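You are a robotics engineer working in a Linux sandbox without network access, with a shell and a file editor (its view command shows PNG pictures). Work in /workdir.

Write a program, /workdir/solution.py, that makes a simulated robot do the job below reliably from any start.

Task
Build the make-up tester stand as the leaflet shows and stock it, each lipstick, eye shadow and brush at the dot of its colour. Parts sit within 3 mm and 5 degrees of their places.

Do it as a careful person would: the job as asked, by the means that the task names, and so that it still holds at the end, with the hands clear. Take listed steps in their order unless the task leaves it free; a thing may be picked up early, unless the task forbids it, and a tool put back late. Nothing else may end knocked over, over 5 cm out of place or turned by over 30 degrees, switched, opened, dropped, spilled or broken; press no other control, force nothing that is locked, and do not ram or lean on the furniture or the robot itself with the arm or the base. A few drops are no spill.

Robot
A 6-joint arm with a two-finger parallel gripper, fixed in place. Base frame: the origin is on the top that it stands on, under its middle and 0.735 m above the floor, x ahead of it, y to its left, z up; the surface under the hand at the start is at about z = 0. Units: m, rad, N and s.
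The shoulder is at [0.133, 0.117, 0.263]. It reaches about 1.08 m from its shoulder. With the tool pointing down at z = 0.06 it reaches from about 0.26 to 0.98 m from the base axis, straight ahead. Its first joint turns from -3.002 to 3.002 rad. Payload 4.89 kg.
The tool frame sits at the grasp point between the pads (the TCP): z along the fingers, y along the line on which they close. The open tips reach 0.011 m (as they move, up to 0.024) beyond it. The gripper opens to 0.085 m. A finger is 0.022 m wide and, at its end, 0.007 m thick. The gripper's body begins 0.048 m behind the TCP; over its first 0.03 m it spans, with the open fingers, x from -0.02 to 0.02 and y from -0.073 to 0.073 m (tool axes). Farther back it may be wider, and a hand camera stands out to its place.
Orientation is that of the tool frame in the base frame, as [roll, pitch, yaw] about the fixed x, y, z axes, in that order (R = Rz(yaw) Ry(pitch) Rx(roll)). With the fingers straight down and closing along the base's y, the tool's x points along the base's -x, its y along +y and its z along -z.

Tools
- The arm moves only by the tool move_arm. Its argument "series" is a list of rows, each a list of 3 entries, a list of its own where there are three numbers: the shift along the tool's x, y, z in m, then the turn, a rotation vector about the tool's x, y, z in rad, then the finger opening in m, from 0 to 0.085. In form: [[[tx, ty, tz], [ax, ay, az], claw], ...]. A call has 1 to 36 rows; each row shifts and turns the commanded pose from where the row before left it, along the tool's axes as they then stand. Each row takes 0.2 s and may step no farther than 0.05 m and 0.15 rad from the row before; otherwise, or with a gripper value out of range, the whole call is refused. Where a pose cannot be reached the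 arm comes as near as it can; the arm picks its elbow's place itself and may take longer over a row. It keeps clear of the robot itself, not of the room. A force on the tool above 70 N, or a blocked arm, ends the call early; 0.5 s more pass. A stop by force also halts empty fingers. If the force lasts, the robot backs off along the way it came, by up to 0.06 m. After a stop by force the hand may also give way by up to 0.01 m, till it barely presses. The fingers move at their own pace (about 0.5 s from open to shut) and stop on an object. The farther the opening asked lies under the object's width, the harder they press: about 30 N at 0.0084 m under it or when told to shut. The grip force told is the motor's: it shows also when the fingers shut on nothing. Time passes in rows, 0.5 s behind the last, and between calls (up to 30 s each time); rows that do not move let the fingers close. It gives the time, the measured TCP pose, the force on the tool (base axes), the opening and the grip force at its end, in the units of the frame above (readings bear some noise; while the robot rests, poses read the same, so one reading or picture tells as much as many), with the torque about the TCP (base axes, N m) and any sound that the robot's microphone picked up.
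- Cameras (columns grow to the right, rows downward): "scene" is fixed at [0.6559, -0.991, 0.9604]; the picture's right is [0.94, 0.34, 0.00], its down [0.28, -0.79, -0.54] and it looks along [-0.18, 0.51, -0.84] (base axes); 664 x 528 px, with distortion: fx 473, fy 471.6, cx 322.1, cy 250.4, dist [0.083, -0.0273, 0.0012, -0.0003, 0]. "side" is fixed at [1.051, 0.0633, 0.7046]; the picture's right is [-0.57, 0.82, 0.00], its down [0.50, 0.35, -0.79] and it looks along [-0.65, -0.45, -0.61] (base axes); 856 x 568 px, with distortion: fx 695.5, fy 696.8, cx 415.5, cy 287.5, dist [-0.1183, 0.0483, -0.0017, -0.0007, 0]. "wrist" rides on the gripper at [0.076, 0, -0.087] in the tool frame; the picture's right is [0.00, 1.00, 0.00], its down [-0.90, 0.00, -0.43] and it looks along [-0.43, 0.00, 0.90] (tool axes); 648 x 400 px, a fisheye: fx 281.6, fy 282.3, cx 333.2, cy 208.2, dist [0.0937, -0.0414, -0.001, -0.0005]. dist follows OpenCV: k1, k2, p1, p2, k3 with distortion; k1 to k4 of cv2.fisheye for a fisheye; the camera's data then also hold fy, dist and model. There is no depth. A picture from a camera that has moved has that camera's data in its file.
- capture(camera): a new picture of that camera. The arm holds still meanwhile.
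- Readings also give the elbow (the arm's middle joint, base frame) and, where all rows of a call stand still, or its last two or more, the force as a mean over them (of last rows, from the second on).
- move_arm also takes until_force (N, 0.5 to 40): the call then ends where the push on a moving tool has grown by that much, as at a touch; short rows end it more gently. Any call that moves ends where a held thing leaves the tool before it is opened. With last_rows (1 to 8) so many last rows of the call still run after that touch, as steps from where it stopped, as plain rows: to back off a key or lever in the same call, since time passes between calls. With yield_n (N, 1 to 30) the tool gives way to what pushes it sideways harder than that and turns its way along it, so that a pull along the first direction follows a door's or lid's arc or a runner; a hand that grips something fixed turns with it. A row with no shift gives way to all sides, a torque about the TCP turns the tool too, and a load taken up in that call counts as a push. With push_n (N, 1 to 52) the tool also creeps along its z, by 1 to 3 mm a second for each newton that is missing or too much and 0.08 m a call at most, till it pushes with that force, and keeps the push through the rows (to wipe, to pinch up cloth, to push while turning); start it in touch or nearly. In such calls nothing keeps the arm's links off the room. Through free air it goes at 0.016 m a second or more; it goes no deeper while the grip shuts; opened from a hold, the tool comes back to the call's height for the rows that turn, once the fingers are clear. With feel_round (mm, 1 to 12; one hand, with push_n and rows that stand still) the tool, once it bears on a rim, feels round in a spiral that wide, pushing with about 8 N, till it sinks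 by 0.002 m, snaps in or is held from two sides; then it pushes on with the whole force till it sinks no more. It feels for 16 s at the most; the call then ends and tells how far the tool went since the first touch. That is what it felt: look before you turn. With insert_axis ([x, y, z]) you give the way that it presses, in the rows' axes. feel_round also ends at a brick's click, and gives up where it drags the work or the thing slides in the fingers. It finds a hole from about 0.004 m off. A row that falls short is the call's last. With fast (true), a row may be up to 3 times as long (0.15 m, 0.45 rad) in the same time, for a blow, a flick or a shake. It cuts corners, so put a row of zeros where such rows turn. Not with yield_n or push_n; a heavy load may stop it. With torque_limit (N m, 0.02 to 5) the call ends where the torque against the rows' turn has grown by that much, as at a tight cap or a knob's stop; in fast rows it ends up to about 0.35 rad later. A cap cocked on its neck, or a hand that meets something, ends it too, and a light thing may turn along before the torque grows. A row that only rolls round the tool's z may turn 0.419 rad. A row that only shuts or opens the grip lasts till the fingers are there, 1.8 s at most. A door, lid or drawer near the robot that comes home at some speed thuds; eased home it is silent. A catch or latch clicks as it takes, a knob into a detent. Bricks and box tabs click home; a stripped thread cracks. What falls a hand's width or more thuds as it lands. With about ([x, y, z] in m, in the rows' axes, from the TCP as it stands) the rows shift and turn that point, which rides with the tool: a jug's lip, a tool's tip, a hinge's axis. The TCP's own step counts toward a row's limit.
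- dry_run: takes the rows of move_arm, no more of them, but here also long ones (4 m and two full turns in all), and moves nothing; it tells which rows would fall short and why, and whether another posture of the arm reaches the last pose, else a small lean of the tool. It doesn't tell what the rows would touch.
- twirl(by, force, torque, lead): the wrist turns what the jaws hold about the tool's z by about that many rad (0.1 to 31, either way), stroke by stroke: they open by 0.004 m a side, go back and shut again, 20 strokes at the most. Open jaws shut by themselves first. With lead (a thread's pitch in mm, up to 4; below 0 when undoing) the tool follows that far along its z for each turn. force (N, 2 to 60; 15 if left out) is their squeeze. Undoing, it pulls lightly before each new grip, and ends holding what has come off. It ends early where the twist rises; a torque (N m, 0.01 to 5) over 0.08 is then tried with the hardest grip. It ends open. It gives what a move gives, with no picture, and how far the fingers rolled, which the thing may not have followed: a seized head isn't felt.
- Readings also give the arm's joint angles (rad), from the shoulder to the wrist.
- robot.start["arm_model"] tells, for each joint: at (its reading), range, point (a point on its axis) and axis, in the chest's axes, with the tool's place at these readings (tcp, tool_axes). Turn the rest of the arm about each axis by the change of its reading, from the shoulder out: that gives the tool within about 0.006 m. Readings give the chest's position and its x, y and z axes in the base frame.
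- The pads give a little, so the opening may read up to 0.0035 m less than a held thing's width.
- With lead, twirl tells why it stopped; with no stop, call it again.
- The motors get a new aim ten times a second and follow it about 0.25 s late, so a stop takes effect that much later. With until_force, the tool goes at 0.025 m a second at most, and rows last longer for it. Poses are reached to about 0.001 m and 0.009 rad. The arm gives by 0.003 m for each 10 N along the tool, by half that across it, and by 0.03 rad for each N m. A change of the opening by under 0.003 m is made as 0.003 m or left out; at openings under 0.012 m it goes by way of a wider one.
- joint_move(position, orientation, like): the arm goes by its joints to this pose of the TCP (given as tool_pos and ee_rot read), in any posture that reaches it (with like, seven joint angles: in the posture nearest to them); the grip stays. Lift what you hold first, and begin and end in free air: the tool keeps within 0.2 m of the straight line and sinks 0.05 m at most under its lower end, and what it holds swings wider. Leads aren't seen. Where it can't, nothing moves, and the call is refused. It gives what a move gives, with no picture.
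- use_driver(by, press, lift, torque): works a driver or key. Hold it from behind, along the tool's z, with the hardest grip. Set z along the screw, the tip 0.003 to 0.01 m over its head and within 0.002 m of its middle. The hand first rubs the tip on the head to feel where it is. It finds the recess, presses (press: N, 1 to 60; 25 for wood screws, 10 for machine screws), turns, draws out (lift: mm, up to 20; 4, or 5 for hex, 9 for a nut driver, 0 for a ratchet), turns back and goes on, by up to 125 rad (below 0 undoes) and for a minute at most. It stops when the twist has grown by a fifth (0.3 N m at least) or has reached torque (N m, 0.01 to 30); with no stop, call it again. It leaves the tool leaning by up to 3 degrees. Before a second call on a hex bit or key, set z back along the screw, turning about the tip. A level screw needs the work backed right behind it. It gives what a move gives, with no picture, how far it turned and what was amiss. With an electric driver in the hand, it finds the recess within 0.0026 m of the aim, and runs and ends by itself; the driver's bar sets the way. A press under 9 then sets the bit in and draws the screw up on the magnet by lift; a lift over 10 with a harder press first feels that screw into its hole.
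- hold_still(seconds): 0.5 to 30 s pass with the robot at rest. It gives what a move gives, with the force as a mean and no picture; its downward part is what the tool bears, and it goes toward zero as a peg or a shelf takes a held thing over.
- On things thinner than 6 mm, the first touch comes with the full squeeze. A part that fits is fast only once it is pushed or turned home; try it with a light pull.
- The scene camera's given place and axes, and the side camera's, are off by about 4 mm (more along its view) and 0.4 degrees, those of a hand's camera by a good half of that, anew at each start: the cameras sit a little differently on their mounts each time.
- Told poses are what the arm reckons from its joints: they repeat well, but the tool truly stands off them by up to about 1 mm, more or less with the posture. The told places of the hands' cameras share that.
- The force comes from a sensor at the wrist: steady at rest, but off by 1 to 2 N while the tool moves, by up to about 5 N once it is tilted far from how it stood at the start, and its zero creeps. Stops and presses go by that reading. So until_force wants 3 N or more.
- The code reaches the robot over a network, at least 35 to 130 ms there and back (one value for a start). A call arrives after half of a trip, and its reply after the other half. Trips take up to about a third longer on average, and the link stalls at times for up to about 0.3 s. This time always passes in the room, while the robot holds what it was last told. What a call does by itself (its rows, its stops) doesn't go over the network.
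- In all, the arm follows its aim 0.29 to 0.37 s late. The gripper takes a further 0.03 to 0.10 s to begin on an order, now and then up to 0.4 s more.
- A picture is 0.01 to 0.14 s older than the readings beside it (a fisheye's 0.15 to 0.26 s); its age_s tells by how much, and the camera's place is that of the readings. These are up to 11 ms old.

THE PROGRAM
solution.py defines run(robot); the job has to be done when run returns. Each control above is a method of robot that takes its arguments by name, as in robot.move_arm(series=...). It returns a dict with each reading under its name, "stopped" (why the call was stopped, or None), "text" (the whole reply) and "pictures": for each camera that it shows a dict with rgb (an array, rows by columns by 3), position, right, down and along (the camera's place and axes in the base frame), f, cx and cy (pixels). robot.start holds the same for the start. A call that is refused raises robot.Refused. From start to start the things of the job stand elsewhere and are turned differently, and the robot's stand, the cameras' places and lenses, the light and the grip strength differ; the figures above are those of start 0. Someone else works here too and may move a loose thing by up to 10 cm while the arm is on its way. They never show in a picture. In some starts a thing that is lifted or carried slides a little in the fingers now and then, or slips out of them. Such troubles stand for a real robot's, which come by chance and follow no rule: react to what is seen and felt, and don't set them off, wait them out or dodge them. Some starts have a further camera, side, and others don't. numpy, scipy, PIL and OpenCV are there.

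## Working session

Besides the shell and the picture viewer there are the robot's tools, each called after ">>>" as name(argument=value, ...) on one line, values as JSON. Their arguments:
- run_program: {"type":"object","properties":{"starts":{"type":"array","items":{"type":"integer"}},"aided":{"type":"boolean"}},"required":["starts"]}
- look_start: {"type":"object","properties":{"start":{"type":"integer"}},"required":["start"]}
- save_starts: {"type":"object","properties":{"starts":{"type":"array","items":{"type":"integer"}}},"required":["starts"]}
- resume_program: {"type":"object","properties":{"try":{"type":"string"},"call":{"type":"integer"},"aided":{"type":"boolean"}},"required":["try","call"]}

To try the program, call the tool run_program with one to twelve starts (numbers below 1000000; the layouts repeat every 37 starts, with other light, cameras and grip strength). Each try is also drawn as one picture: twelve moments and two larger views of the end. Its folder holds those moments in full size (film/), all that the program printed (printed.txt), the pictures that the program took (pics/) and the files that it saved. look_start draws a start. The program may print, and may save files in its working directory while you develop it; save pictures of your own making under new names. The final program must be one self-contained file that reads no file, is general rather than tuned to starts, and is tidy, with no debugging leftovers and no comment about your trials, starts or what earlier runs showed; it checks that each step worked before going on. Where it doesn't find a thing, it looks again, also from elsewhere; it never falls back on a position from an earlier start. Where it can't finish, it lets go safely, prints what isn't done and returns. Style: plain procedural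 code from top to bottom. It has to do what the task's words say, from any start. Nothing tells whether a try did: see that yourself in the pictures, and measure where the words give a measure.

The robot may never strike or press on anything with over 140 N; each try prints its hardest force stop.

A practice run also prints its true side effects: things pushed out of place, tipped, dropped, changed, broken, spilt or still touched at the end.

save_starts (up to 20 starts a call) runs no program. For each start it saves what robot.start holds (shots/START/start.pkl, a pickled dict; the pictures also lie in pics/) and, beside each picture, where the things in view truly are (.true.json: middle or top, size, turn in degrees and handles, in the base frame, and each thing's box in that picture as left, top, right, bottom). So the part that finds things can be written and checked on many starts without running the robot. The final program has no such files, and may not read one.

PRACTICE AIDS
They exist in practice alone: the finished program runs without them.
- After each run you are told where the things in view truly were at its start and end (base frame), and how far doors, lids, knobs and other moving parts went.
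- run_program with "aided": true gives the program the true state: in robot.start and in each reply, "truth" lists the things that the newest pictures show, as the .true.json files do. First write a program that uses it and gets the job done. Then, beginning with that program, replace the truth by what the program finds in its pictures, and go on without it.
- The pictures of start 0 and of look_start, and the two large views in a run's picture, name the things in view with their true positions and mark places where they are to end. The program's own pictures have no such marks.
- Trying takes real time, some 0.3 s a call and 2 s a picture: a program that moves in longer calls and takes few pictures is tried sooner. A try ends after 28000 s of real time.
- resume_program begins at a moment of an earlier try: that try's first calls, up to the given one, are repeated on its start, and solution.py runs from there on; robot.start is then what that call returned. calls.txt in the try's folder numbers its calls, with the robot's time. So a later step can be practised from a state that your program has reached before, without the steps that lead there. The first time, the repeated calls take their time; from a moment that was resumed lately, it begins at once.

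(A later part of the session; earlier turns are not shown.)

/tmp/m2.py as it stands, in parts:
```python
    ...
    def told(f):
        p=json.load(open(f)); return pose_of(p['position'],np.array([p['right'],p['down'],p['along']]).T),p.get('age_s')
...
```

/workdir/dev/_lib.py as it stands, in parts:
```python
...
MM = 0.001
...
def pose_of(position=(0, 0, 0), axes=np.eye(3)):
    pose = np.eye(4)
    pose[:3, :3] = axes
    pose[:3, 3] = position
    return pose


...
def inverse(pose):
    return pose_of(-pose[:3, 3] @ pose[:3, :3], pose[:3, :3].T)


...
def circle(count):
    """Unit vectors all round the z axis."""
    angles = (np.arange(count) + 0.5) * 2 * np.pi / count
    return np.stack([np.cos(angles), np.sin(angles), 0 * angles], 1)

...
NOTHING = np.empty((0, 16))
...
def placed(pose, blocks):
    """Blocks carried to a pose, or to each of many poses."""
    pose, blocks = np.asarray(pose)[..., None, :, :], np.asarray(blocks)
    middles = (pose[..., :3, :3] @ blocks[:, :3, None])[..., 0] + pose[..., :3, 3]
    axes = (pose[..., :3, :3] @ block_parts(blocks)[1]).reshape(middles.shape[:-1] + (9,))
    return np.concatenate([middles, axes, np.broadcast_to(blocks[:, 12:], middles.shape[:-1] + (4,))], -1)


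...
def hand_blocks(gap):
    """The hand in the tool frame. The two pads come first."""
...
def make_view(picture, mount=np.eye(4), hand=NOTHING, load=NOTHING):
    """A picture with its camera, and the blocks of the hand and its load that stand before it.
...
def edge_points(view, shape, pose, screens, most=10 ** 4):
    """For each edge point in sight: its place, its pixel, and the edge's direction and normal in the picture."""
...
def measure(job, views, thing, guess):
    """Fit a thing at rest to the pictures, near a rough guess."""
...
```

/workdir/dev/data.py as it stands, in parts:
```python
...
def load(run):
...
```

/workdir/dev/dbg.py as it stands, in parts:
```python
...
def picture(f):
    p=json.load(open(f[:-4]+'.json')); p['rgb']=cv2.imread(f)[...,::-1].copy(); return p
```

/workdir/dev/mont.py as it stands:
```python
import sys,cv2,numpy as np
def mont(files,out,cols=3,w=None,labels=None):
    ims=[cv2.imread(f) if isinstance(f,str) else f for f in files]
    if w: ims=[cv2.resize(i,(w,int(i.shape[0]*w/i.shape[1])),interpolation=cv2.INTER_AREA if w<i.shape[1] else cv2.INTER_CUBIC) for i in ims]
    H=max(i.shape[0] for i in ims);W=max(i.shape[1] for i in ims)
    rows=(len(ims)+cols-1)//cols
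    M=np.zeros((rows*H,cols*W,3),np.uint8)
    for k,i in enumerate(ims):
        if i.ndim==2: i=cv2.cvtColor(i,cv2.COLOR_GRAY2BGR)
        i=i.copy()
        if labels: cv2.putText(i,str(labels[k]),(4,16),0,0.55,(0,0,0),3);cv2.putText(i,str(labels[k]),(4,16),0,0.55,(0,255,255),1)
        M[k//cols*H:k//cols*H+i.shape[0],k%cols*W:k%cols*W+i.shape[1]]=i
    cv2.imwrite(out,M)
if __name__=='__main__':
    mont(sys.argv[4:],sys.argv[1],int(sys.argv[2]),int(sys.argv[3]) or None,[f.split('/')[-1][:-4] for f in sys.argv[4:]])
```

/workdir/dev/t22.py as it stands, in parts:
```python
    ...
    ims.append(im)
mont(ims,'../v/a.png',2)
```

```bash
cd /workdir/runs/045_start150/pics && ls | grep png | awk -F_ '$1>=340 && $1<=372' | tr '\n' ' '; python3 /workdir/dev/mont.py /workdir/v/a.png 3 0 391_wrist.png 393_wrist.png 406_wrist.png 408_wrist.png 415_wrist.png 418_wrist.png 422_wrist.png 428_wrist.png 527_wrist.png 562_wrist.png 707_wrist.png 716_wrist.png
```

```text
342_wrist.png 344_wrist.png 346_wrist.png 348_wrist.png 355_wrist.png 358_wrist.png 360_wrist.png 365_wrist.png 371_wrist.png 
```

View /workdir/v/a.png

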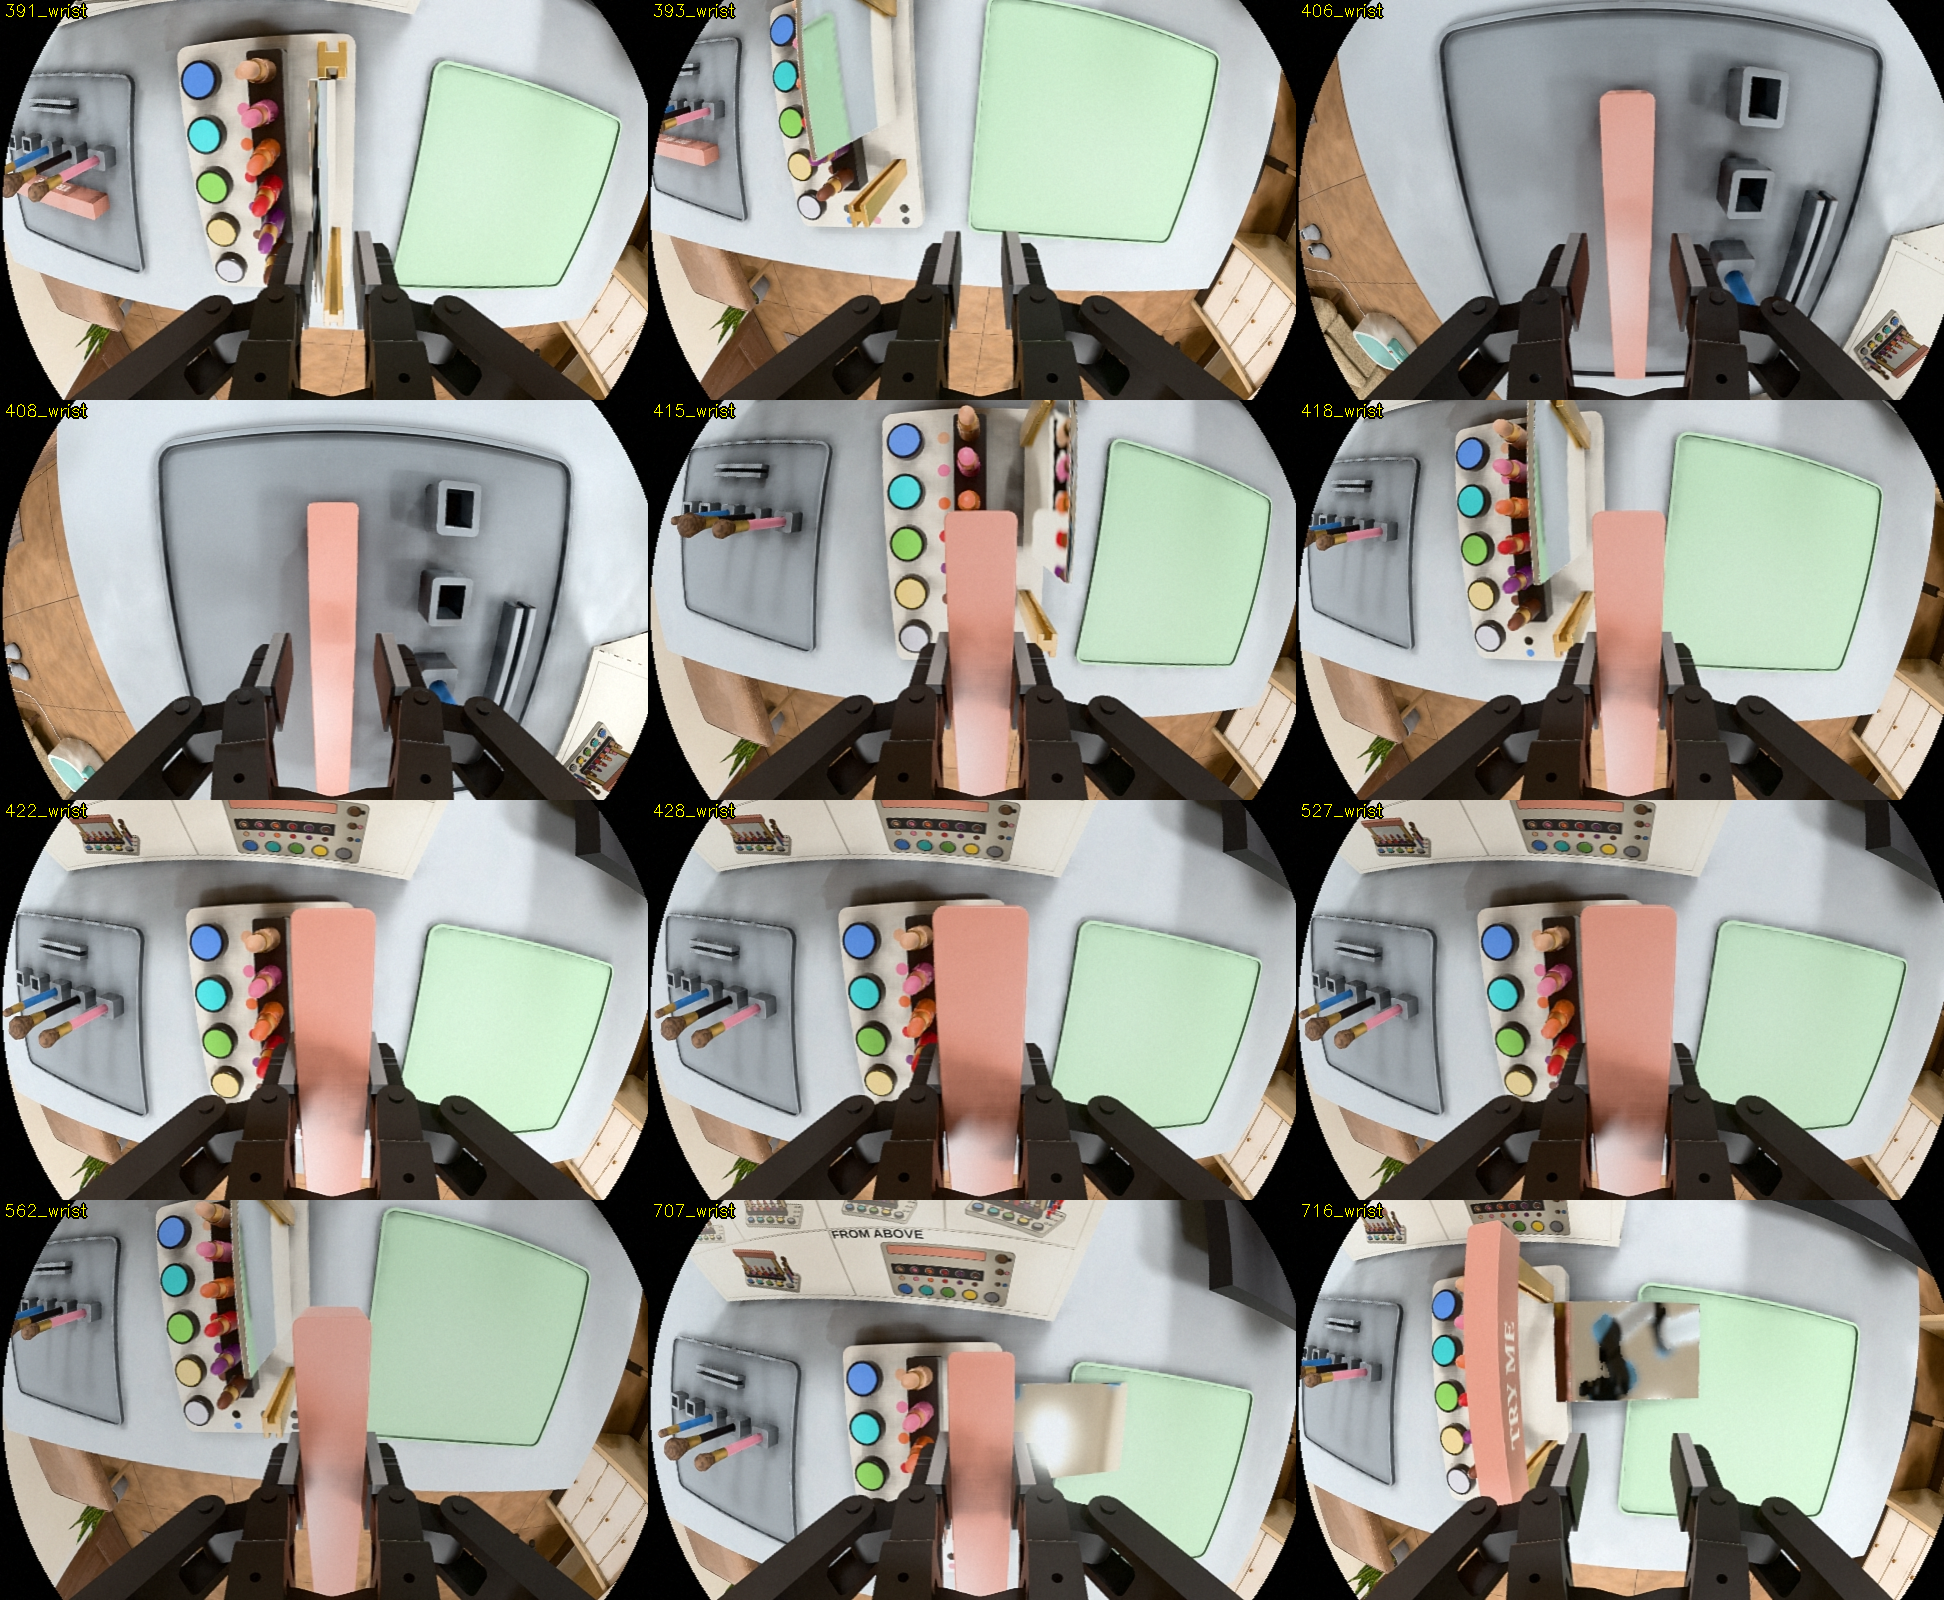

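```bash
cd /workdir && cat dev/ends.py; ls runs/045_start150/film runs/045_start150/pics | tail -30 | tr '\n' ' '; cat runs/045_start150/pics/716_wrist.json
```

```text
import sys,glob,json,re,numpy as np,cv2
sys.path.insert(0,'/workdir/dev')
from mont import mont
from dbg import picture,lib
L=lib(); ims=[];lab=[]
B={137:(.425,-.432),138:(.644,.034),139:(.521,-.053),140:(.591,.048),141:(.551,-.047),142:(.344,-.442),143:(.374,-.426),144:(.499,-.001),145:(.496,.001),146:(.387,-.468),147:(.55,-.053),148:(.409,-.456)}
for s in map(int,sys.argv[2:]):
    r=f'/workdir/runs/{sys.argv[1]}_start{s}'
    P=sorted(glob.glob(r+'/pics/*_wrist.png'))
    print(s,len(P),len(glob.glob(r+'/pics/*_scene.png')))
    for f in P[-3:]:
        v=L['make_view'](picture(f)); c=L['project'](v,np.array([*B[s],.07]))
        im=cv2.copyMakeBorder(cv2.imread(f),300,300,300,300,0); x,y=np.int32(np.ravel(c))+300
        ims.append(im[y-150:y+150,x-170:x+170]); lab.append(f'{s} {f.split("/")[-1][:3]}')
mont(ims,'/workdir/v/'+('a' if int(sys.argv[2])<143 else 'b')+'.png',6,330,lab)
742_wrist.json 742_wrist.png 744_wrist.json 744_wrist.png 747_wrist.json 747_wrist.png 749_wrist.json 749_wrist.png 756_wrist.json 756_wrist.png 763_wrist.json 763_wrist.png 765_wrist.json 765_wrist.png 767_wrist.json 767_wrist.png 769_wrist.json 769_wrist.png 776_wrist.json 776_wrist.png 783_wrist.json 783_wrist.png 785_wrist.json 785_wrist.png 787_wrist.json 787_wrist.png 789_wrist.json 789_wrist.png 791_wrist.json 791_wrist.png {"position": [0.3181, -0.3375, 0.3179], "right": [-0.0945, 0.9955, 0.001], "down": [0.98, 0.0929, 0.1761], "along": [0.1753, 0.0176, -0.9844], "f": 281.6, "cx": 333.2, "cy": 208.2, "fy": 282.3, "dist": [0.0937, -0.0414, -0.001, -0.0005], "model": "fisheye", "age_s": 0.213}
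```

```bash
cd /workdir/runs/045_start150/pics && python3 /workdir/dev/mont.py /workdir/v/a.png 3 0 342_wrist.png 344_wrist.png 346_wrist.png 348_wrist.png 355_wrist.png 358_wrist.png 360_wrist.png 365_wrist.png 371_wrist.png 377_wrist.png 384_wrist.png 402_wrist.png
```

```text
(no output)
```

View /workdir/v/a.png

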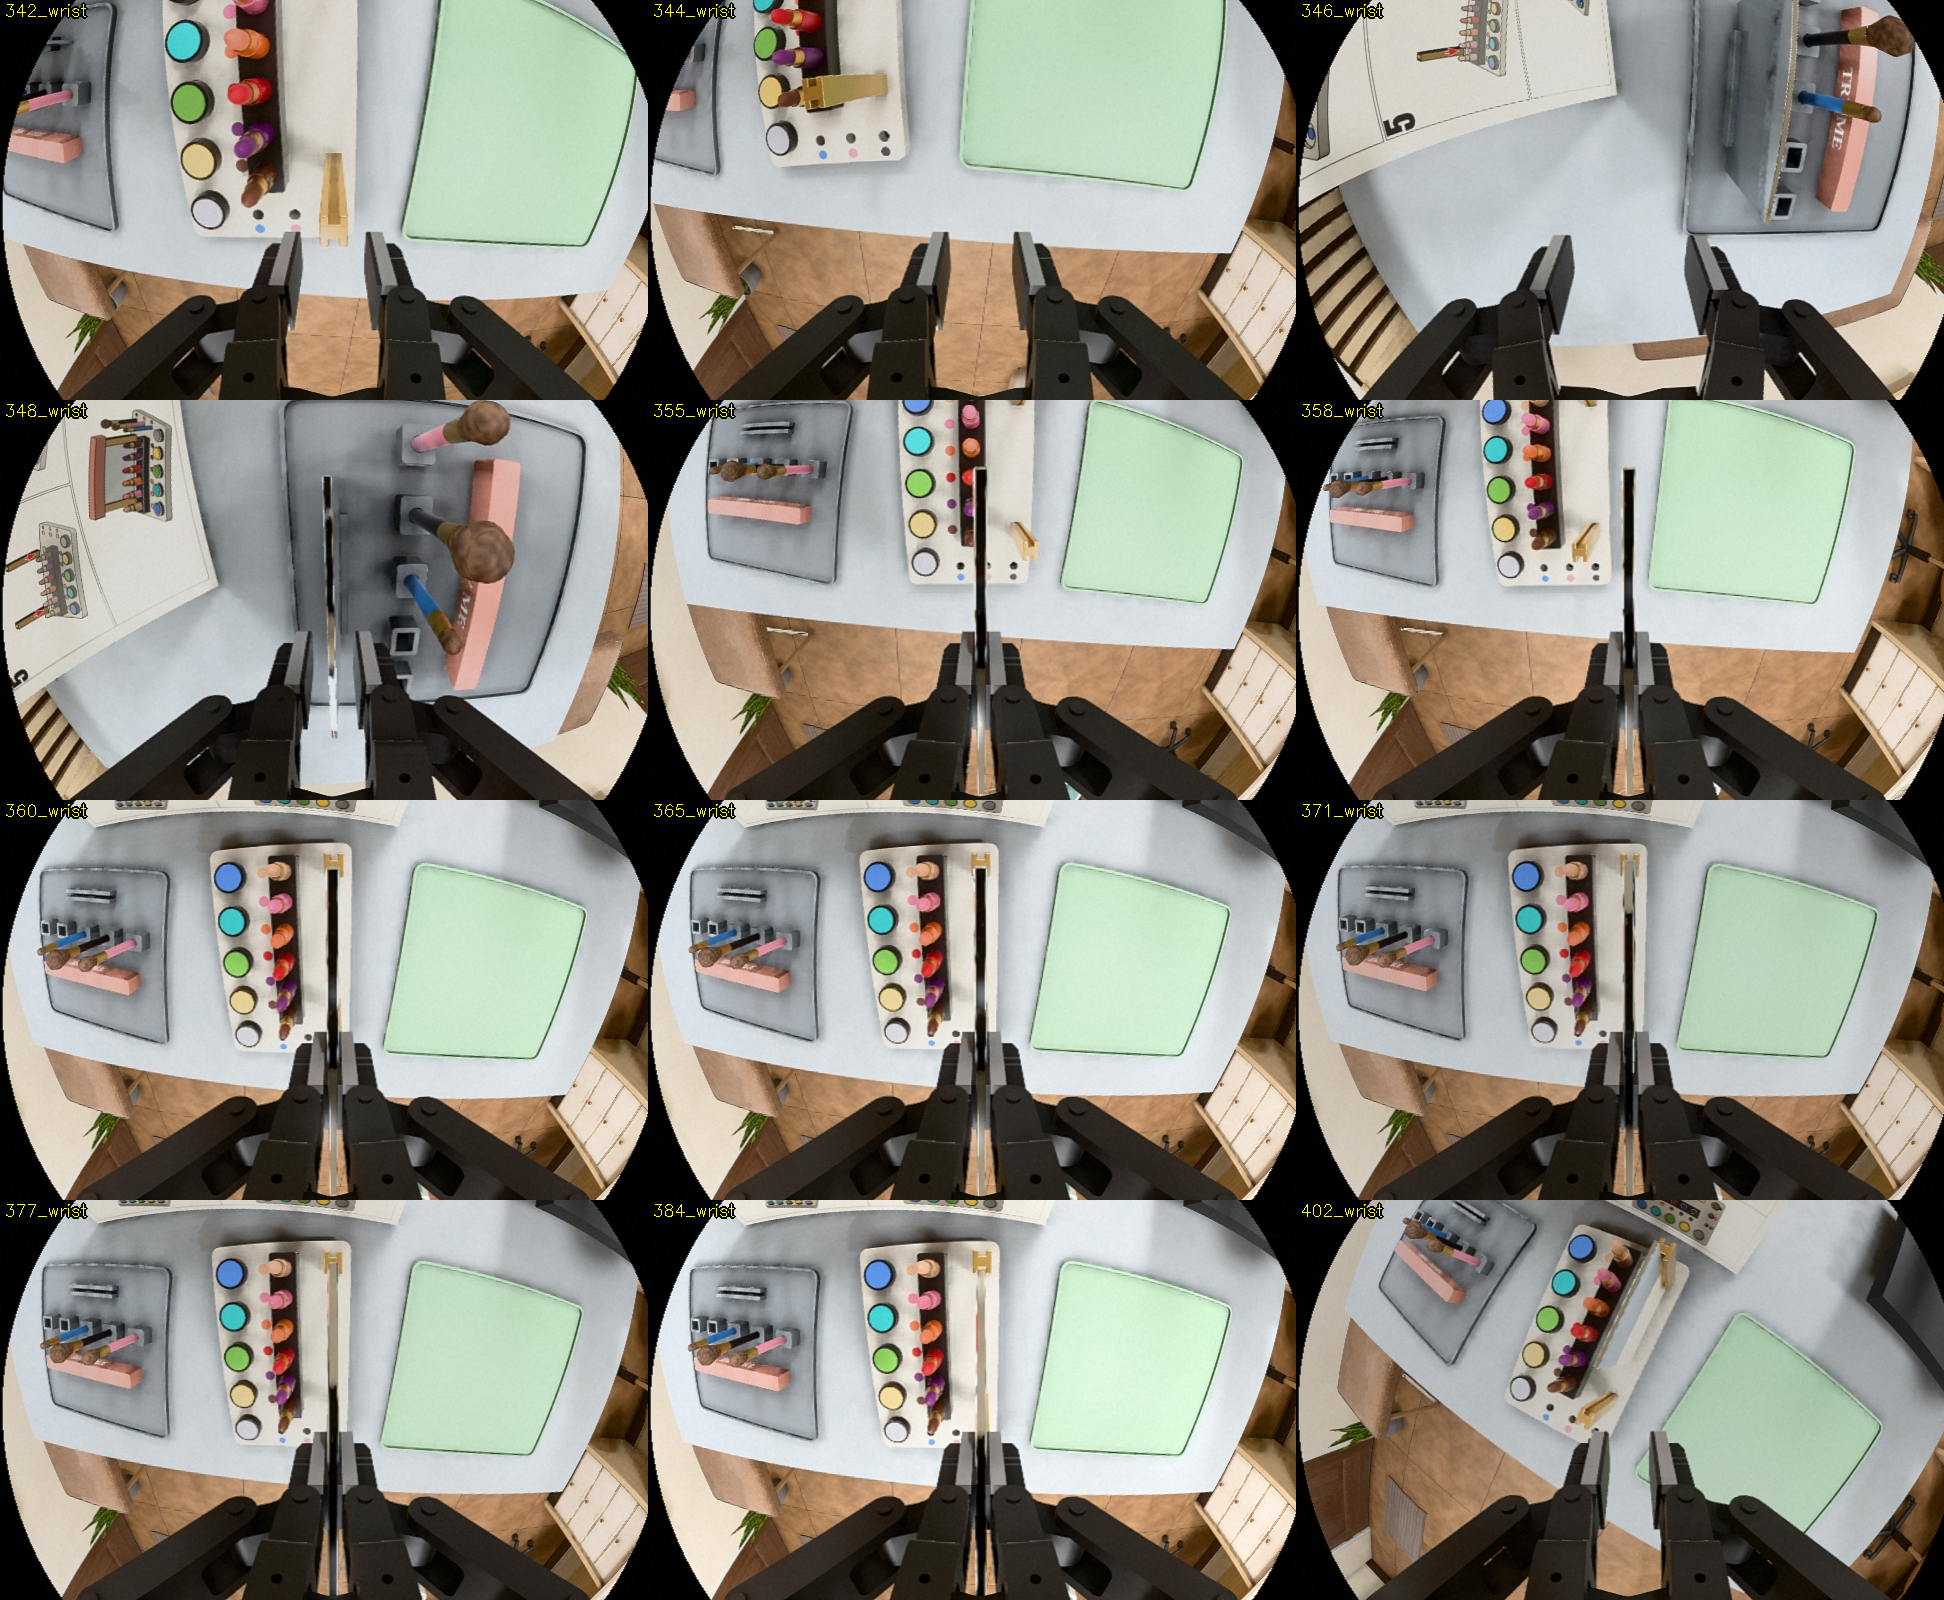

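```bash
cd /workdir && cat dev/dbg.py | head -60; for s in 150 154; do awk '/===== mirror/{f=1} /===== header/{f=0} f' runs/046_start$s/notes.txt | cut -c1-200; grep -E 'sight mirror|confirm mirror' runs/046_start$s/notes.txt | head; done; grep -n -A40 'def plate_candidates' src/f_find.py
```

```text
import json, glob, os, sys, pickle
import numpy as np, cv2
sys.path.insert(0,'/workdir/dev')
from mont import mont
from tr import truth, start
def lib(*parts):
    src=''.join(open(f).read() for f in sorted(glob.glob(os.environ.get('SRC','/workdir/src')+'/*.py')) if not parts or os.path.basename(f)[0] in parts)
    g={'__name__':'lib'}; exec(compile(src,'/workdir/dev/_lib.py','exec'),g); open('/workdir/dev/_lib.py','w').write(src); return g
def draw(L,view,items,scale=2,crop=None,hand=False,screens=np.empty((0,16))):
    im=cv2.resize(np.clip(view.image[...,::-1],0,255).astype(np.uint8),None,fx=scale,fy=scale,interpolation=cv2.INTER_CUBIC)
    allp=[]
    for shape,pose in items:
        m=L['match_edges'](view,shape,pose,screens,2); e=L['edge_errors'](m,pose)
        px=L['project'](view,L['carried'](pose,m.places)); allp.append(px)
        for p,ee,w in zip(px,e,m.weights):
            cv2.circle(im,tuple(np.round(((p+.5)*scale-.5)*8).astype(int)),8,(0,255,0) if abs(ee)<0.8 and w>0.3 else (0,0,255),-1,cv2.LINE_AA,3)
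    if hand:
        pts=L['block_points'](view.hand,0.003)
        for p in L['project'](view,pts):
            if p[0]>0: im[min(max(int(p[1]*scale),0),im.shape[0]-1),min(int(p[0]*scale),im.shape[1]-1)]=(255,255,0)
    if crop:
        P=np.vstack(allp); c=(P.min(0)+P.max(0))/2 if len(P) else view.middle
        w,h=crop; x=int(np.clip(c[0]*scale-w/2,0,im.shape[1]-w)); y=int(np.clip(c[1]*scale-h/2,0,im.shape[0]-h)); im=im[y:y+h,x:x+w]
    return im
def pics(run):
    return sorted(glob.glob(f'/workdir/runs/{run}/pics/*_wrist.png'))[1:]
def picture(f):
    p=json.load(open(f[:-4]+'.json')); p['rgb']=cv2.imread(f)[...,::-1].copy(); return p
 579.5 ===== mirror
 585.8 confirm mirror [1.372, -0.5562, 0.001] 0.3 0.7136 0.4242
 589.2 confirm mirror [-1.5193, -0.395, -0.0029] 0.3 0.762 0.762
 589.2 confirm mirror [0.8098, 0.3426, 0.0843] 0.3 0.7068 0.5171
 589.2 plan mirror 0.2107 0.0 [0.0, 0.0, 101.3934] 0.018 at [292.8385, -786.2851, 2.1894] [-0.0321, 0.0048]
 596.0 grip None [-0.0764, 0.2239, 0.1368] 0.004 34.3 [0.3, 0.8, 1.3]
 598.0 lifted 0.004 -1.1
 608.7 host base [0.232, 0.2911, -0.0317] [0.0, 0.0001, -0.005] 0.9902 0.4126
 608.7 host left post [-0.0025, 0.0076, -0.0001] [0.2139, 0.3568, -0.0349] 0.5532 0.0518
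 608.7 host right post [0.0389, 0.074, -0.0031] [0.0612, -0.0493, 0.091] 0.5883 0.3604
 617.9 touch 4 True [-0.239, 1.2971, -1.0563] [-0.5, 1.3, 0.8] [-0.05, -0.07, -0.05]
 624.1 host base [-0.0156, -0.2855, -0.0089] [0.0, 0.0, -0.0325] 0.9515 0.1276
 624.1 host left post [-0.0078, -0.0132, -0.0009] [0.0882, -0.2878, 0.0159] 0.6297 0.1916
 624.1 host right post [-0.2649, -0.1235, -0.0089] [-0.0123, 0.0461, -0.2818] 0.928 0.6293
 624.1 sits? mirror [0.011, -0.2672, 0.8681] 0.0838 0.3 0.7787 0.4695
  55.0 sight mirror [0.2907, -0.7853, 0.0534] 0.9995 0.9565 0.3 0.6511 0.6536
  55.0 sight mirror [0.2907, -0.7852, 0.0536] 0.9995 0.9144 0.3 0.6518 0.6531
  55.0 sight mirror [0.2885, -0.7849, 0.0534] 0.9999 0.899 0.3 0.4466 0.4466
  55.0 sight mirror [0.4263, -0.8219, 0.053] 1.0 0.8609 0.3 0.3505 0.3505
  55.0 sight mirror [0.2885, -0.7848, 0.0536] 0.9999 0.8452 0.3 0.4432 0.4432
  55.0 sight mirror [0.4283, -0.8225, 0.049] 0.9995 0.8382 0.3 0.3678 0.3678
  55.0 sight mirror [0.2885, -0.7849, 0.0534] 0.9999 0.831 0.3 0.4479 0.4479
  55.0 sight mirror [0.4256, -0.8228, 0.0541] 1.0 0.8076 0.3 0.3458 0.3458
  55.0 sight mirror [0.4314, -0.7827, 0.0535] 1.0 0.7993 0.3 0.3143 0.3143
  55.0 sight mirror [0.291, -0.7662, 0.0533] 0.9999 0.7738 0.3 0.3642 0.3604
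 635.3 ===== mirror
 642.6 confirm mirror [-0.2137, 1.51, -0.0002] 0.3 0.6425 0.5319
 648.0 confirm mirror [0.6719, -0.6095, 0.006] 0.3 0.8461 0.7173
 648.0 confirm mirror [1.6626, -1.2723, -0.6203] 0.3 0.7352 0.6136
 648.0 plan mirror 3.8996 37.5457 [-9.5415, -0.705, 106.1336] 0.018 at [234.0083, -149.023, 3.6231] [-0.0247, 0.0058]
 655.2 grip None [-0.3087, -0.1189, -0.4808] 0.0039 31.5 [-0.6, -1.3, 3.7]
 657.2 lifted 0.0039 -1.6
 670.5 host base [0.5479, -0.5923, 0.0195] [-0.0001, -0.0001, -0.0814] 1.0 0.3941
 670.5 host left post [-0.0459, 0.1225, 0.0025] [-0.149, -0.2171, 0.1868] 0.7131 0.3597
 670.5 host right post [0.1429, 0.0382, 0.0036] [-0.0998, -0.1163, -0.2462] 0.6739 0.475
 679.8 touch 4 True [0.3226, 0.6339, 0.3992] [-0.3, 0.0, -1.5] [-0.08, -0.05, 0.07]
 686.3 host base [-0.2796, 0.1547, 0.0306] [-0.0002, -0.0001, -0.0259] 1.0 0.3867
 686.3 host left post [-0.0665, 0.0719, 0.0013] [-0.1395, 0.1831, -0.0589] 0.8723 0.4872
 686.3 host right post [0.1106, 0.0601, -0.0023] [0.0133, 0.011, 0.3164] 0.8098 0.5631
 686.3 sits? mirror [-0.0835, -0.1534, -0.2768] 0.1669 0.3 0.6854 0.3528
  82.1 sight mirror [0.6353, 0.1216, 0.0546] 1.0 0.391 0.3 0.1988 0.1944
  82.1 sight mirror [0.6386, 0.126, 0.056] 1.0 0.3865 0.3 0.1247 0.12
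  82.1 sight mirror [0.6344, 0.1212, 0.0544] 1.0 0.386 0.3 0.163 0.1591
  82.1 sight mirror [0.6145, 0.1574, 0.0556] 1.0 0.3825 0.3 0.127 0.1165
  82.1 sight mirror [0.6116, 0.1511, 0.0536] 1.0 0.3728 0.3 0.1229 0.1106
  82.1 sight mirror [0.6452, 0.1072, 0.0531] 0.9999 0.3345 0.3 0.1687 0.1573
  82.1 sight mirror [0.6588, 0.2968, 0.0521] 1.0 0.3344 0.3 0.1904 0.1794
  82.1 sight mirror [0.6553, 0.2741, 0.055] 1.0 0.3337 0.3 0.1507 0.1358
  82.1 sight mirror [0.6042, 0.1789, 0.0533] 1.0 0.3325 0.3 0.1402 0.1204
  82.1 sight mirror [0.5979, 0.1859, 0.0558] 1.0 0.3213 0.3 0.1596 0.1342
149:def plate_candidates(views, thing, middle, radius, count=20):
150-    """The likeliest poses of an upright plate with no colour of its own: where all views agree on its upper edge."""
151-    (long, _, high), step = np.ptp(thing.points, axis=0), 0.0012
152-    span = np.arange(-radius, radius, step)
153-    grid = np.stack(np.meshgrid(span + middle[0], span + middle[1], [high + 0.003]), -1)[:, :, 0]
154-    slopes = []
155-    for view in views:
156-        pixels = project(view, grid)
157-        slopes.append((slopes_of(cv2.GaussianBlur(sample(view.image, pixels), (0, 0), 0.8)),
158-                       cv2.erode(sample(view.clear, pixels), np.ones((7, 7)))))
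159-    best, yaws, half = np.zeros(grid.shape[:2]), np.zeros(grid.shape[:2]), int(long / step / 2)
160-    for yaw in np.arange(0, np.pi, 0.025):
161-        c, s = np.cos(yaw), np.sin(yaw)
162-        factors = np.float32(squares(np.array([-s, c])) - 4 * squares(np.array([c, s])))
163-        edges = [cv2.dilate(np.sqrt(np.clip(m @ factors / 16, 0, 1)), np.ones((3, 3))) * seen + 0.7 * (1 - seen)
164-                 for m, seen in slopes]
165-        agreed = np.prod(edges, 0) * (sum(seen for _, seen in slopes) > 1.5)
166-        ruler, end = np.zeros((2 * half + 1,) * 2, np.float32), np.int32(np.round([c * half, s * half]))
167-        cv2.line(ruler, half - end, half + end, 1)
168-        score = cv2.filter2D(agreed, -1, ruler / ruler.sum(), borderType=cv2.BORDER_CONSTANT)
169-        yaws[score > best], best = yaw, np.maximum(best, score)
170-    best, yaws, grid = best.ravel(), yaws.ravel(), grid.reshape(-1, 3)
171-    return [(best[i], upright(*grid[i, :2], 0.003, yaws[i])) for i in spread_best(best, grid, 0.01, count)]
```

```bash
cd /workdir && cat src/d_camera.py
```

```text
# ------------------------------------------------------------------ pictures

def evened(colours):
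    """Colours on a scale on which the grain is about the same in the dark and in the light."""
    return 16 * np.sqrt(colours + 8)


def paled(colours, power):
    """Colours as they show in more light (a power over 1) or in less."""
    return 255 - 255 * (1 - np.asarray(colours, np.float32) / 255) ** power


def toned_down(rgb):
    """A picture as it is; if more than half of it is burnt out, with its colours as strong as in the usual light."""
    image = np.asarray(rgb, np.float32)
    brightest = image.max(2)
    burnt = (brightest > 250).sum() / max(1, (brightest > 100).sum())
    power = 1 / (1 + 2.6 * max(0.0, float(burnt) - 0.5))
    return paled(0.98 * image, power) * (255 / paled(0.98 * 255, power))


def slopes_of(image):
    """For each pixel, the products of the colours' slopes along its row and its column."""
    across, down = (cv2.Sobel(evened(image), -1, i, 1 - i, scale=1 / 8) for i in (1, 0))
    return np.stack([(across ** 2).sum(2), (across * down).sum(2), (down ** 2).sum(2)], 2)


def squares(ways):
    """The factors that turn the products of slopes into the squared slope along a direction."""
    return np.stack([ways[..., 0] ** 2, 2 * ways[..., 0] * ways[..., 1], ways[..., 1] ** 2], -1)


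def make_view(picture, mount=np.eye(4), hand=NOTHING, load=NOTHING):
    """A picture with its camera, and the blocks of the hand and its load that stand before it.

    The mount is the hand camera's measured offset from its told place.
    """
    told = pose_of(picture["position"], np.array([picture["right"], picture["down"], picture["along"]]).T)
    image = cv2.GaussianBlur(toned_down(picture["rgb"]), (0, 0), 0.6)
    view = SimpleNamespace(image=image, tones=tones(image), slopes=slopes_of(image), maps={},
                           told=told, pose=told @ mount, hand=hand, load=load,
                           focal=np.array([picture["f"], picture.get("fy", picture["f"])]),
                           middle=np.array([picture["cx"], picture["cy"]]),
                           dist=np.array(picture.get("dist", np.zeros(5)), float),
                           fisheye=picture.get("model") == "fisheye", clear=np.zeros(image.shape[:2], np.float32))
    view.clear[2:-2, 2:-2] = 1
    for b in np.vstack([hand, load]):
        pixels = project(view, block_points([b], 0.01))
        pixels = pixels[pixels[:, 0] > -999]
        if len(pixels) > 2:
            cv2.fillConvexPoly(view.clear, cv2.convexHull(np.int32(pixels)), 0)
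    return view


def project(view, points):
    """Pixels of points; those outside the lens's field come out far off the picture."""
    x, y, z = np.moveaxis((points - view.pose[:3, 3]) @ view.pose[:3, :3], -1, 0)
    k, radius = view.dist, np.maximum(np.hypot(x, y), 1e-12)
    angle = np.arctan2(radius, z)
    if view.fisheye:
        a = angle ** 2
        scale = angle * (1 + a * (k[0] + a * (k[1] + a * (k[2] + a * k[3])))) / radius
        flat = np.stack([x * scale, y * scale], -1)
    else:
        x, y = x / np.maximum(z, 1e-6), y / np.maximum(z, 1e-6)
        a = np.minimum(x * x + y * y, 4)
        scale = 1 + a * (k[0] + a * (k[1] + a * k[4]))
        flat = np.stack([x * scale + 2 * k[2] * x * y + k[3] * (a + 2 * x * x),
                         y * scale + 2 * k[3] * x * y + k[2] * (a + 2 * y * y)], -1)
    return np.where(angle[..., None] < (1.04 if view.fisheye else 0.8), flat * view.focal + view.middle, -1000.0)


def sample(image, pixels):
    flat = pixels.reshape(-1, 2).astype(np.float32)
    padded = np.vstack([flat, np.zeros((1024 - len(flat) % 1024, 2), np.float32)]).reshape(-1, 1024, 2)
    values = cv2.remap(image, padded, None, cv2.INTER_LINEAR, borderMode=cv2.BORDER_REPLICATE)
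    return values.reshape((-1,) + image.shape[2:])[:len(flat)].reshape(pixels.shape[:-1] + image.shape[2:])


def in_picture(view, pixels, border=3):
    high, wide = view.image.shape[:2]
    return ((pixels > border) & (pixels < (wide - 1 - border, high - 1 - border))).all(-1)


def in_sight(view, points, screens):
    """Which points the view shows, with the hand, its load and some blocks in the way."""
    screens = np.vstack([screens, view.hand, view.load])
    return in_picture(view, project(view, points)) & ~hidden_by(screens, points, view.pose[:3, 3], 0.0008)


# ------------------------------------------------------------------ fitting a shape to the edges in pictures

def outline(shape, eye):
    """The shape's edge points and their directions that face an eye given in its own frame."""
    places, ways = shape.edges[:, :3], shape.edges[:, 3:6]
    sight = unit(eye - places)
    facing = np.maximum((sight * shape.edges[:, 6:9]).sum(1), (sight * shape.edges[:, 9:]).sum(1)) > 0.06
    places, ways = [places[facing]], [ways[facing]]
    distance, bearing = np.hypot(eye[0], eye[1]), np.arctan2(eye[1], eye[0])
    for stretch in shape.profile:
        for (z0, r0), (z1, r1) in zip(stretch, stretch[1:]):
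            count = max(1, int(np.hypot(z1 - z0, r1 - r0) / 1.5))
            share = (np.arange(count) + 0.5) / count
            z, r = (z0 + share * (z1 - z0)) * MM, (r0 + share * (r1 - r0)) * MM
            graze = (r + (r1 - r0) / (z1 - z0) * (eye[2] - z)) / max(distance, 1e-6)
            z, r, graze = (v[np.abs(graze) < 0.98] for v in (z, r, graze))
            for side in (-1, 1):
                a = bearing + side * np.arccos(graze)
                places.append(np.stack([r * np.cos(a), r * np.sin(a), z], 1))
                normal = np.stack([np.cos(a), np.sin(a), 0 * a - (r1 - r0) / (z1 - z0)], 1)
                ways.append(unit(np.cross(normal, eye - places[-1])))
    for height, radius, half in shape.balls:
        stretch = np.array([radius, radius, half])
        towards = (eye - Z * height) / stretch
        first = unit(np.cross(towards, (0.01, 0.001, 1)))
        axes, near = np.array([first, np.cross(unit(towards), first), Z]), 1 / (towards @ towards)
        ring = circle(28) @ axes * np.sqrt(max(0, 1 - near)) + towards * near
        places.append(ring[ring[:, 2] > -0.3] * stretch + Z * height)
        ways.append(unit(np.cross(towards, ring[ring[:, 2] > -0.3]) * stretch))
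    places, ways = np.vstack(places), np.vstack(ways)
    free = ~hidden_by(shape.opaque, places + unit(eye - places) * 0.002, eye, -0.0012)
    return places[free], ways[free]


def edge_points(view, shape, pose, screens, most=10 ** 4):
    """For each edge point in sight: its place, its pixel, and the edge's direction and normal in the picture."""
    places, ways = outline(shape, carried(inverse(pose), view.pose[:3, 3]))
    places, ways = (values[::len(places) // most + 1] for values in (places, ways))
    seen = in_sight(view, carried(pose, places), screens)
    places, ways = places[seen], ways[seen]
    pixels = project(view, carried(pose, places))
    along = unit(project(view, carried(pose, places + ways * 1e-4)) - pixels)
    return places, pixels, along, along[:, ::-1] * (1, -1)


def contrast_along(profiles):
    contrast = length(profiles[:, 3:] - profiles[:, :-3])
    return (contrast[:, 1:] + contrast[:, :-1]) / 2


def match_edges(view, shape, pose, screens, reach):
    """The picture's edge that lies next to each edge point of the shape, with a weight."""
    places, pixels, along, normals = edge_points(view, shape, pose, screens)
    steps = np.arange(-2 * reach - 3, 2 * reach + 4) / 2
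    across = pixels[:, None] + steps[:, None] * normals[:, None]
    colours = sum(sample(view.image, across + s * along[:, None]) for s in (-0.8, 0, 0.8)) / 3
    contrast, steps, rows = contrast_along(evened(colours)), steps[3:-3], np.arange(len(places))
    peaks = contrast[:, 1:-1] * (contrast[:, 1:-1] >= contrast[:, :-2]) * (contrast[:, 1:-1] > contrast[:, 2:])
    best = (np.minimum(peaks, 40 + 0.2 * peaks) * np.exp(-0.5 * (steps / (0.7 * reach)) ** 2)).argmax(1)
    weights = np.clip((peaks[rows, best] - 4) / 16, 0, 1)
    # On the evened scale an edge seems shifted towards its dark side, so its place is taken on a steeper scale.
    contrast = contrast_along((colours + 8) ** 1.5)
    best = (contrast[:, 1:-1] * (np.abs(steps - steps[best, None]) < 0.6)).argmax(1)
    left, middle, right = (contrast[rows, best + i] for i in range(3))
    offset = steps[best] + np.clip(0.25 * (right - left) / np.maximum(2 * middle - left - right, 1e-6), -0.4, 0.4)
    return SimpleNamespace(view=view, places=places, normals=normals, weights=weights,
                           pixels=pixels + normals * offset[:, None])


def edge_errors(match, pose):
    return ((project(match.view, carried(pose, match.places)) - match.pixels) * match.normals).sum(1)


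def nudged(pose, change, axes, pivot):
    """A pose after a shift and a turn, both in the given axes, the turn about a point of the part."""
    spin, centre = turn(axes @ change[3:]), carried(pose, pivot)
    return pose_of(centre + spin @ (pose[:3, 3] - centre) + axes @ change[:3], spin @ pose[:3, :3])


def edge_votes(view, pixels, along, normals):
    """For each row of pixels, how strongly the picture has edges there that run in the given directions."""
    factors = np.float32(squares(normals) - 0.5 * squares(along))
    contrast = 1.5 * np.sqrt(np.maximum(np.einsum("cpk,pk->cp", sample(view.slopes, pixels), factors), 0))
    return np.minimum(contrast, 25 + 0.15 * contrast).sum(1)


def best_nearby(views, shape, guess, screens, pivot, lever, span=0.008):
    """Among the poses near a guess, shifted over the table and turned on it, the one whose edges show best."""
    ticks = np.linspace(-span, span, 15)
    turns = np.unique(np.clip(ticks[::2], -0.15 * lever, 0.15 * lever))
    changes = np.stack(np.meshgrid(ticks, ticks, turns), -1).reshape(-1, 3)
    votes, count = np.zeros(len(changes)), 20
    for view in views:
        places, pixels, along, normals = edge_points(view, shape, guess, screens, 120)
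        points = carried(guess, places)
        ways = X, Y, np.cross(Z, points - carried(guess, pivot)) / max(lever, 1e-6)
        slopes = np.array([(project(view, points + way * 1e-4) - pixels) / 1e-4 for way in ways])
        votes += edge_votes(view, pixels + np.tensordot(changes, slopes, 1), along, normals)
        count += len(places)
    dx, dy, turned = changes[(votes * (1 - 0.02 * length(changes) / span)).argmax()]
    return votes.max() / count, nudged(guess, np.array([dx, dy, 0, 0, 0, turned / max(lever, 1e-6)]), np.eye(3), pivot)


def fit_shape(views, shape, guess, freedom, reaches, screens=NOTHING, axes=np.eye(3), pivot=np.zeros(3)):
    """The pose near a guess at which a shape's edges lie on those of the pictures.

    The freedom says how far the pose may be off in each of its six ways; the reaches, how many pixels away an edge
    is looked for in each round. The result holds the pose, the count of the edge points that found their edge,
    their share of those in sight, and their share of all (the support).
    """
    freedom, change = np.array(freedom, float), np.zeros(6)
    for reach in reaches:
        matches = [match_edges(v, shape, nudged(guess, change * freedom, axes, pivot), screens, reach) for v in views]
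        weights = np.concatenate([[]] + [m.weights for m in matches])
        if len(weights) < 8:
            return SimpleNamespace(pose=guess, count=0.0, share=0.0, support=0.0)

        def errors(c):
            pose = nudged(guess, c * freedom, axes, pivot)
            return np.concatenate([edge_errors(m, pose) for m in matches])

        slopes = np.stack([(errors(change + 1e-3 * e) - errors(change)) / 1e-3 for e in np.eye(6)], 1)
        for _ in range(4):
            error = errors(change)
            trust = weights / (1 + (error / (0.22 * reach)) ** 2) ** 2
            stiffness = slopes.T @ (slopes * trust[:, None]) + np.eye(6)
            change = change - np.linalg.solve(stiffness, slopes.T @ (trust * error) + change)
    found = (np.abs(errors(change)) < 0.8) * np.minimum(1, 2 * weights)
    pose = nudged(guess, change * freedom, axes, pivot)
    whole = sum(len(outline(shape, carried(inverse(pose), view.pose[:3, 3]))[0]) for view in views)
    return SimpleNamespace(pose=pose, count=found.sum(), share=found.mean(), support=found.sum() / whole)
```

```bash
cd /workdir && cat > dev/t24.py <<'E'
from data import *
ims=[]
for s,a,b in ((150,346,348),(154,354,356)):
    job,D,V=load(f'046_start{s}')
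    m=[p for p in job.parts if p.kind=='mirror'][0]
    i0=[i for i,e in enumerate(D['log']) if e['load']=='mirror'][0]
    prev=D['log'][i0-1]
    for t in job.things:
        t.pose=t.last=prev['poses'][t.name]; t.done=t.name in prev['done']
    for p in job.parts: p.holder=prev['holders'][p.name]
    REF=D['log'][i0]['poses']['mirror']; print(s,REF[:3,3])
    def view(n,gap):
        p=picture(f'/workdir/runs/045_start{s}/pics/{n}_wrist.png'); v=make_view(p); hand=v.told@inverse(job.camera)
        return make_view(p,job.mount,placed(hand,hand_blocks(gap)[:-3]),NOTHING),hand
    A,B=view(a,.05),view(b,.018)
    print('hand rel ref',(inverse(REF)@B[1])[:3,3]*1000,(inverse(REF)@B[1])[:3,2], 'side cam',(inverse(REF)@A[0].pose)[:3,3]*1000)
    for dx in (-20,-10,-5,0,5,10,20):
        P=REF@pose_of(X*dx*MM)
        f=measure(job,[A[0]],m,P); g=measure(job,[B[0]],m,f.pose); h=measure(job,[A[0],B[0]],m,g.pose)
        print(dx,*['%5.1f/%4.1f/%4.1f (%.2f %3.0f)'%(*(inverse(REF)@k.pose)[:3,3]*1000,k.share,k.count) for k in (f,g,h)])
    for n,W in ((a,A),(b,B)):
        im=cv2.resize(cv2.imread(f'/workdir/runs/045_start{s}/pics/{n}_wrist.png'),None,fx=1.5,fy=1.5,interpolation=cv2.INTER_CUBIC)
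        for Q,c in ((REF,(0,0,255)),):
            for p in edge_points(W[0],m.shape,Q,NOTHING)[1][::2]: cv2.circle(im,np.int32(p*1.5+.25),1,c,-1)
        ims.append(im)
mont(ims,'../v/a.png',2)
E
cd dev && python3 t24.py; echo OLD; SRC=/tmp/src_043 python3 t24.py
```

```text
150 [ 0.29283852 -0.78628505  0.00218945]
hand rel ref [  3.99325182  -1.64319289 141.78286864] [-0.00222963  0.04267502 -0.99907995] side cam [  6.69949288  81.81033628 258.10814569]
-20  -1.0/ 0.1/ 0.0 (0.79  84)  -1.1/ 1.3/ 0.0 (0.78  72)  -0.5/ 1.0/ 0.6 (0.72 144)
-10  -1.0/ 0.1/ 0.0 (0.79  84)  -1.1/ 1.3/ 0.1 (0.78  72)  -0.5/ 1.0/ 0.6 (0.72 144)
-5  -1.0/ 0.1/ 0.0 (0.78  83)  -1.1/ 1.3/ 0.0 (0.78  72)  -0.5/ 1.0/ 0.6 (0.72 144)
0  -1.0/ 0.1/ 0.0 (0.79  84)  -1.1/ 1.3/ 0.0 (0.78  72)  -0.5/ 1.0/ 0.6 (0.72 144)
5  -1.0/ 0.0/-0.0 (0.79  84)  -1.1/ 1.3/ 0.0 (0.78  72)  -0.5/ 1.0/ 0.6 (0.72 144)
10  -1.0/ 0.0/-0.0 (0.79  84)  -1.1/ 1.3/ 0.0 (0.78  72)  -0.5/ 1.0/ 0.6 (0.72 144)
20  -1.0/ 0.1/-0.0 (0.79  84)  -1.1/ 1.3/ 0.0 (0.78  72)  -0.5/ 1.0/ 0.6 (0.72 144)
154 [ 0.23400829 -0.14902297  0.00362309]
hand rel ref [ 22.7520671  -1.3683777 143.2522889] [-0.62535475  0.05292637 -0.77857689] side cam [ 92.52272555  85.51434162 258.71779001]
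-20 -19.3/-11.4/-0.2 (0.25  27) -18.8/ 0.3/-0.0 (0.53  49)   0.4/ 0.3/ 0.1 (0.68 121)
-10   0.4/ 0.1/-0.1 (0.72  72)   1.2/ 0.2/-0.2 (0.59  46)   0.6/ 1.0/-0.1 (0.77 127)
-5   0.4/ 0.1/-0.1 (0.72  72)   1.3/-0.1/-0.0 (0.68  53)   0.6/ 1.0/-0.1 (0.77 128)
0   0.4/ 0.2/-0.0 (0.73  73)  -0.3/-0.1/ 0.1 (0.66  53)   0.6/ 0.9/-0.1 (0.77 127)
5   1.1/ 0.1/ 0.1 (0.66  66)   1.4/ 0.3/ 0.1 (0.77  60)   0.3/ 0.7/-0.4 (0.65 104)
10   1.1/ 0.2/ 0.1 (0.66  66)   1.5/ 0.2/ 0.1 (0.76  59)   0.3/ 0.7/-0.4 (0.65 104)
20  11.5/-3.2/ 0.1 (0.47  42)  11.5/-0.0/-0.0 (0.51  38)   0.6/ 0.9/-0.1 (0.78 128)
OLD
150 [ 0.29283852 -0.78628505  0.00218945]
hand rel ref [  3.99325182  -1.64319289 141.78286864] [-0.00222963  0.04267502 -0.99907995] side cam [  6.69949288  81.81033628 258.10814569]
-20 -16.9/ 0.3/ 0.0 (0.48  64)  -8.9/ 1.4/ 0.1 (0.66  61)  -1.7/-0.1/-0.4 (0.68 135)
-10  -1.0/ 0.1/ 0.0 (0.79  84)  -1.1/ 1.3/ 0.1 (0.78  72)  -0.6/ 1.0/ 0.6 (0.72 144)
-5  -1.0/ 0.1/ 0.0 (0.80  85)  -1.1/ 1.3/ 0.0 (0.78  72)  -0.6/ 1.0/ 0.6 (0.72 144)
0  -1.0/ 0.1/ 0.0 (0.79  84)  -1.1/ 1.3/ 0.0 (0.78  72)  -0.6/ 1.0/ 0.6 (0.72 144)
5  -1.0/ 0.1/-0.0 (0.79  84)  -1.1/ 1.3/ 0.0 (0.78  72)  -0.6/ 1.0/ 0.6 (0.72 144)
10  -1.0/ 0.1/-0.0 (0.79  84)  -1.1/ 1.3/ 0.0 (0.78  72)  -0.6/ 1.0/ 0.6 (0.72 144)
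20  17.3/-0.2/-0.0 (0.56  52)   6.5/ 1.3/ 0.0 (0.70  65)  -0.3/ 0.7/ 0.7 (0.80 159)
154 [ 0.23400829 -0.14902297  0.00362309]
hand rel ref [ 22.7520671  -1.3683777 143.2522889] [-0.62535475  0.05292637 -0.77857689] side cam [ 92.52272555  85.51434162 258.71779001]
-20 -19.2/-11.3/-0.2 (0.23  25) -21.5/ 0.3/ 0.0 (0.57  52) -21.4/ 0.3/ 0.2 (0.56  98)
-10   0.4/ 0.1/-0.1 (0.73  74)   1.2/ 0.2/-0.2 (0.60  47)   0.7/ 0.6/-0.1 (0.78 130)
-5   0.4/ 0.1/-0.1 (0.73  74)   1.3/ 0.2/-0.1 (0.62  48)   0.7/ 0.6/-0.1 (0.78 130)
0   0.4/ 0.1/-0.0 (0.73  74)   1.3/ 0.2/-0.0 (0.62  48)   0.7/ 0.6/-0.1 (0.78 130)
5   0.8/ 0.2/ 0.1 (0.70  70)   1.3/ 0.2/ 0.1 (0.62  48)   0.7/ 0.6/-0.1 (0.78 130)
10   0.8/ 0.2/ 0.1 (0.71  72)   1.4/ 0.2/ 0.1 (0.62  48)   0.7/ 0.6/-0.1 (0.78 130)
20  11.5/-3.1/ 0.1 (0.47  42)  20.3/-0.1/-0.0 (0.50  34)  28.1/ 0.2/-0.1 (0.57  97)
```

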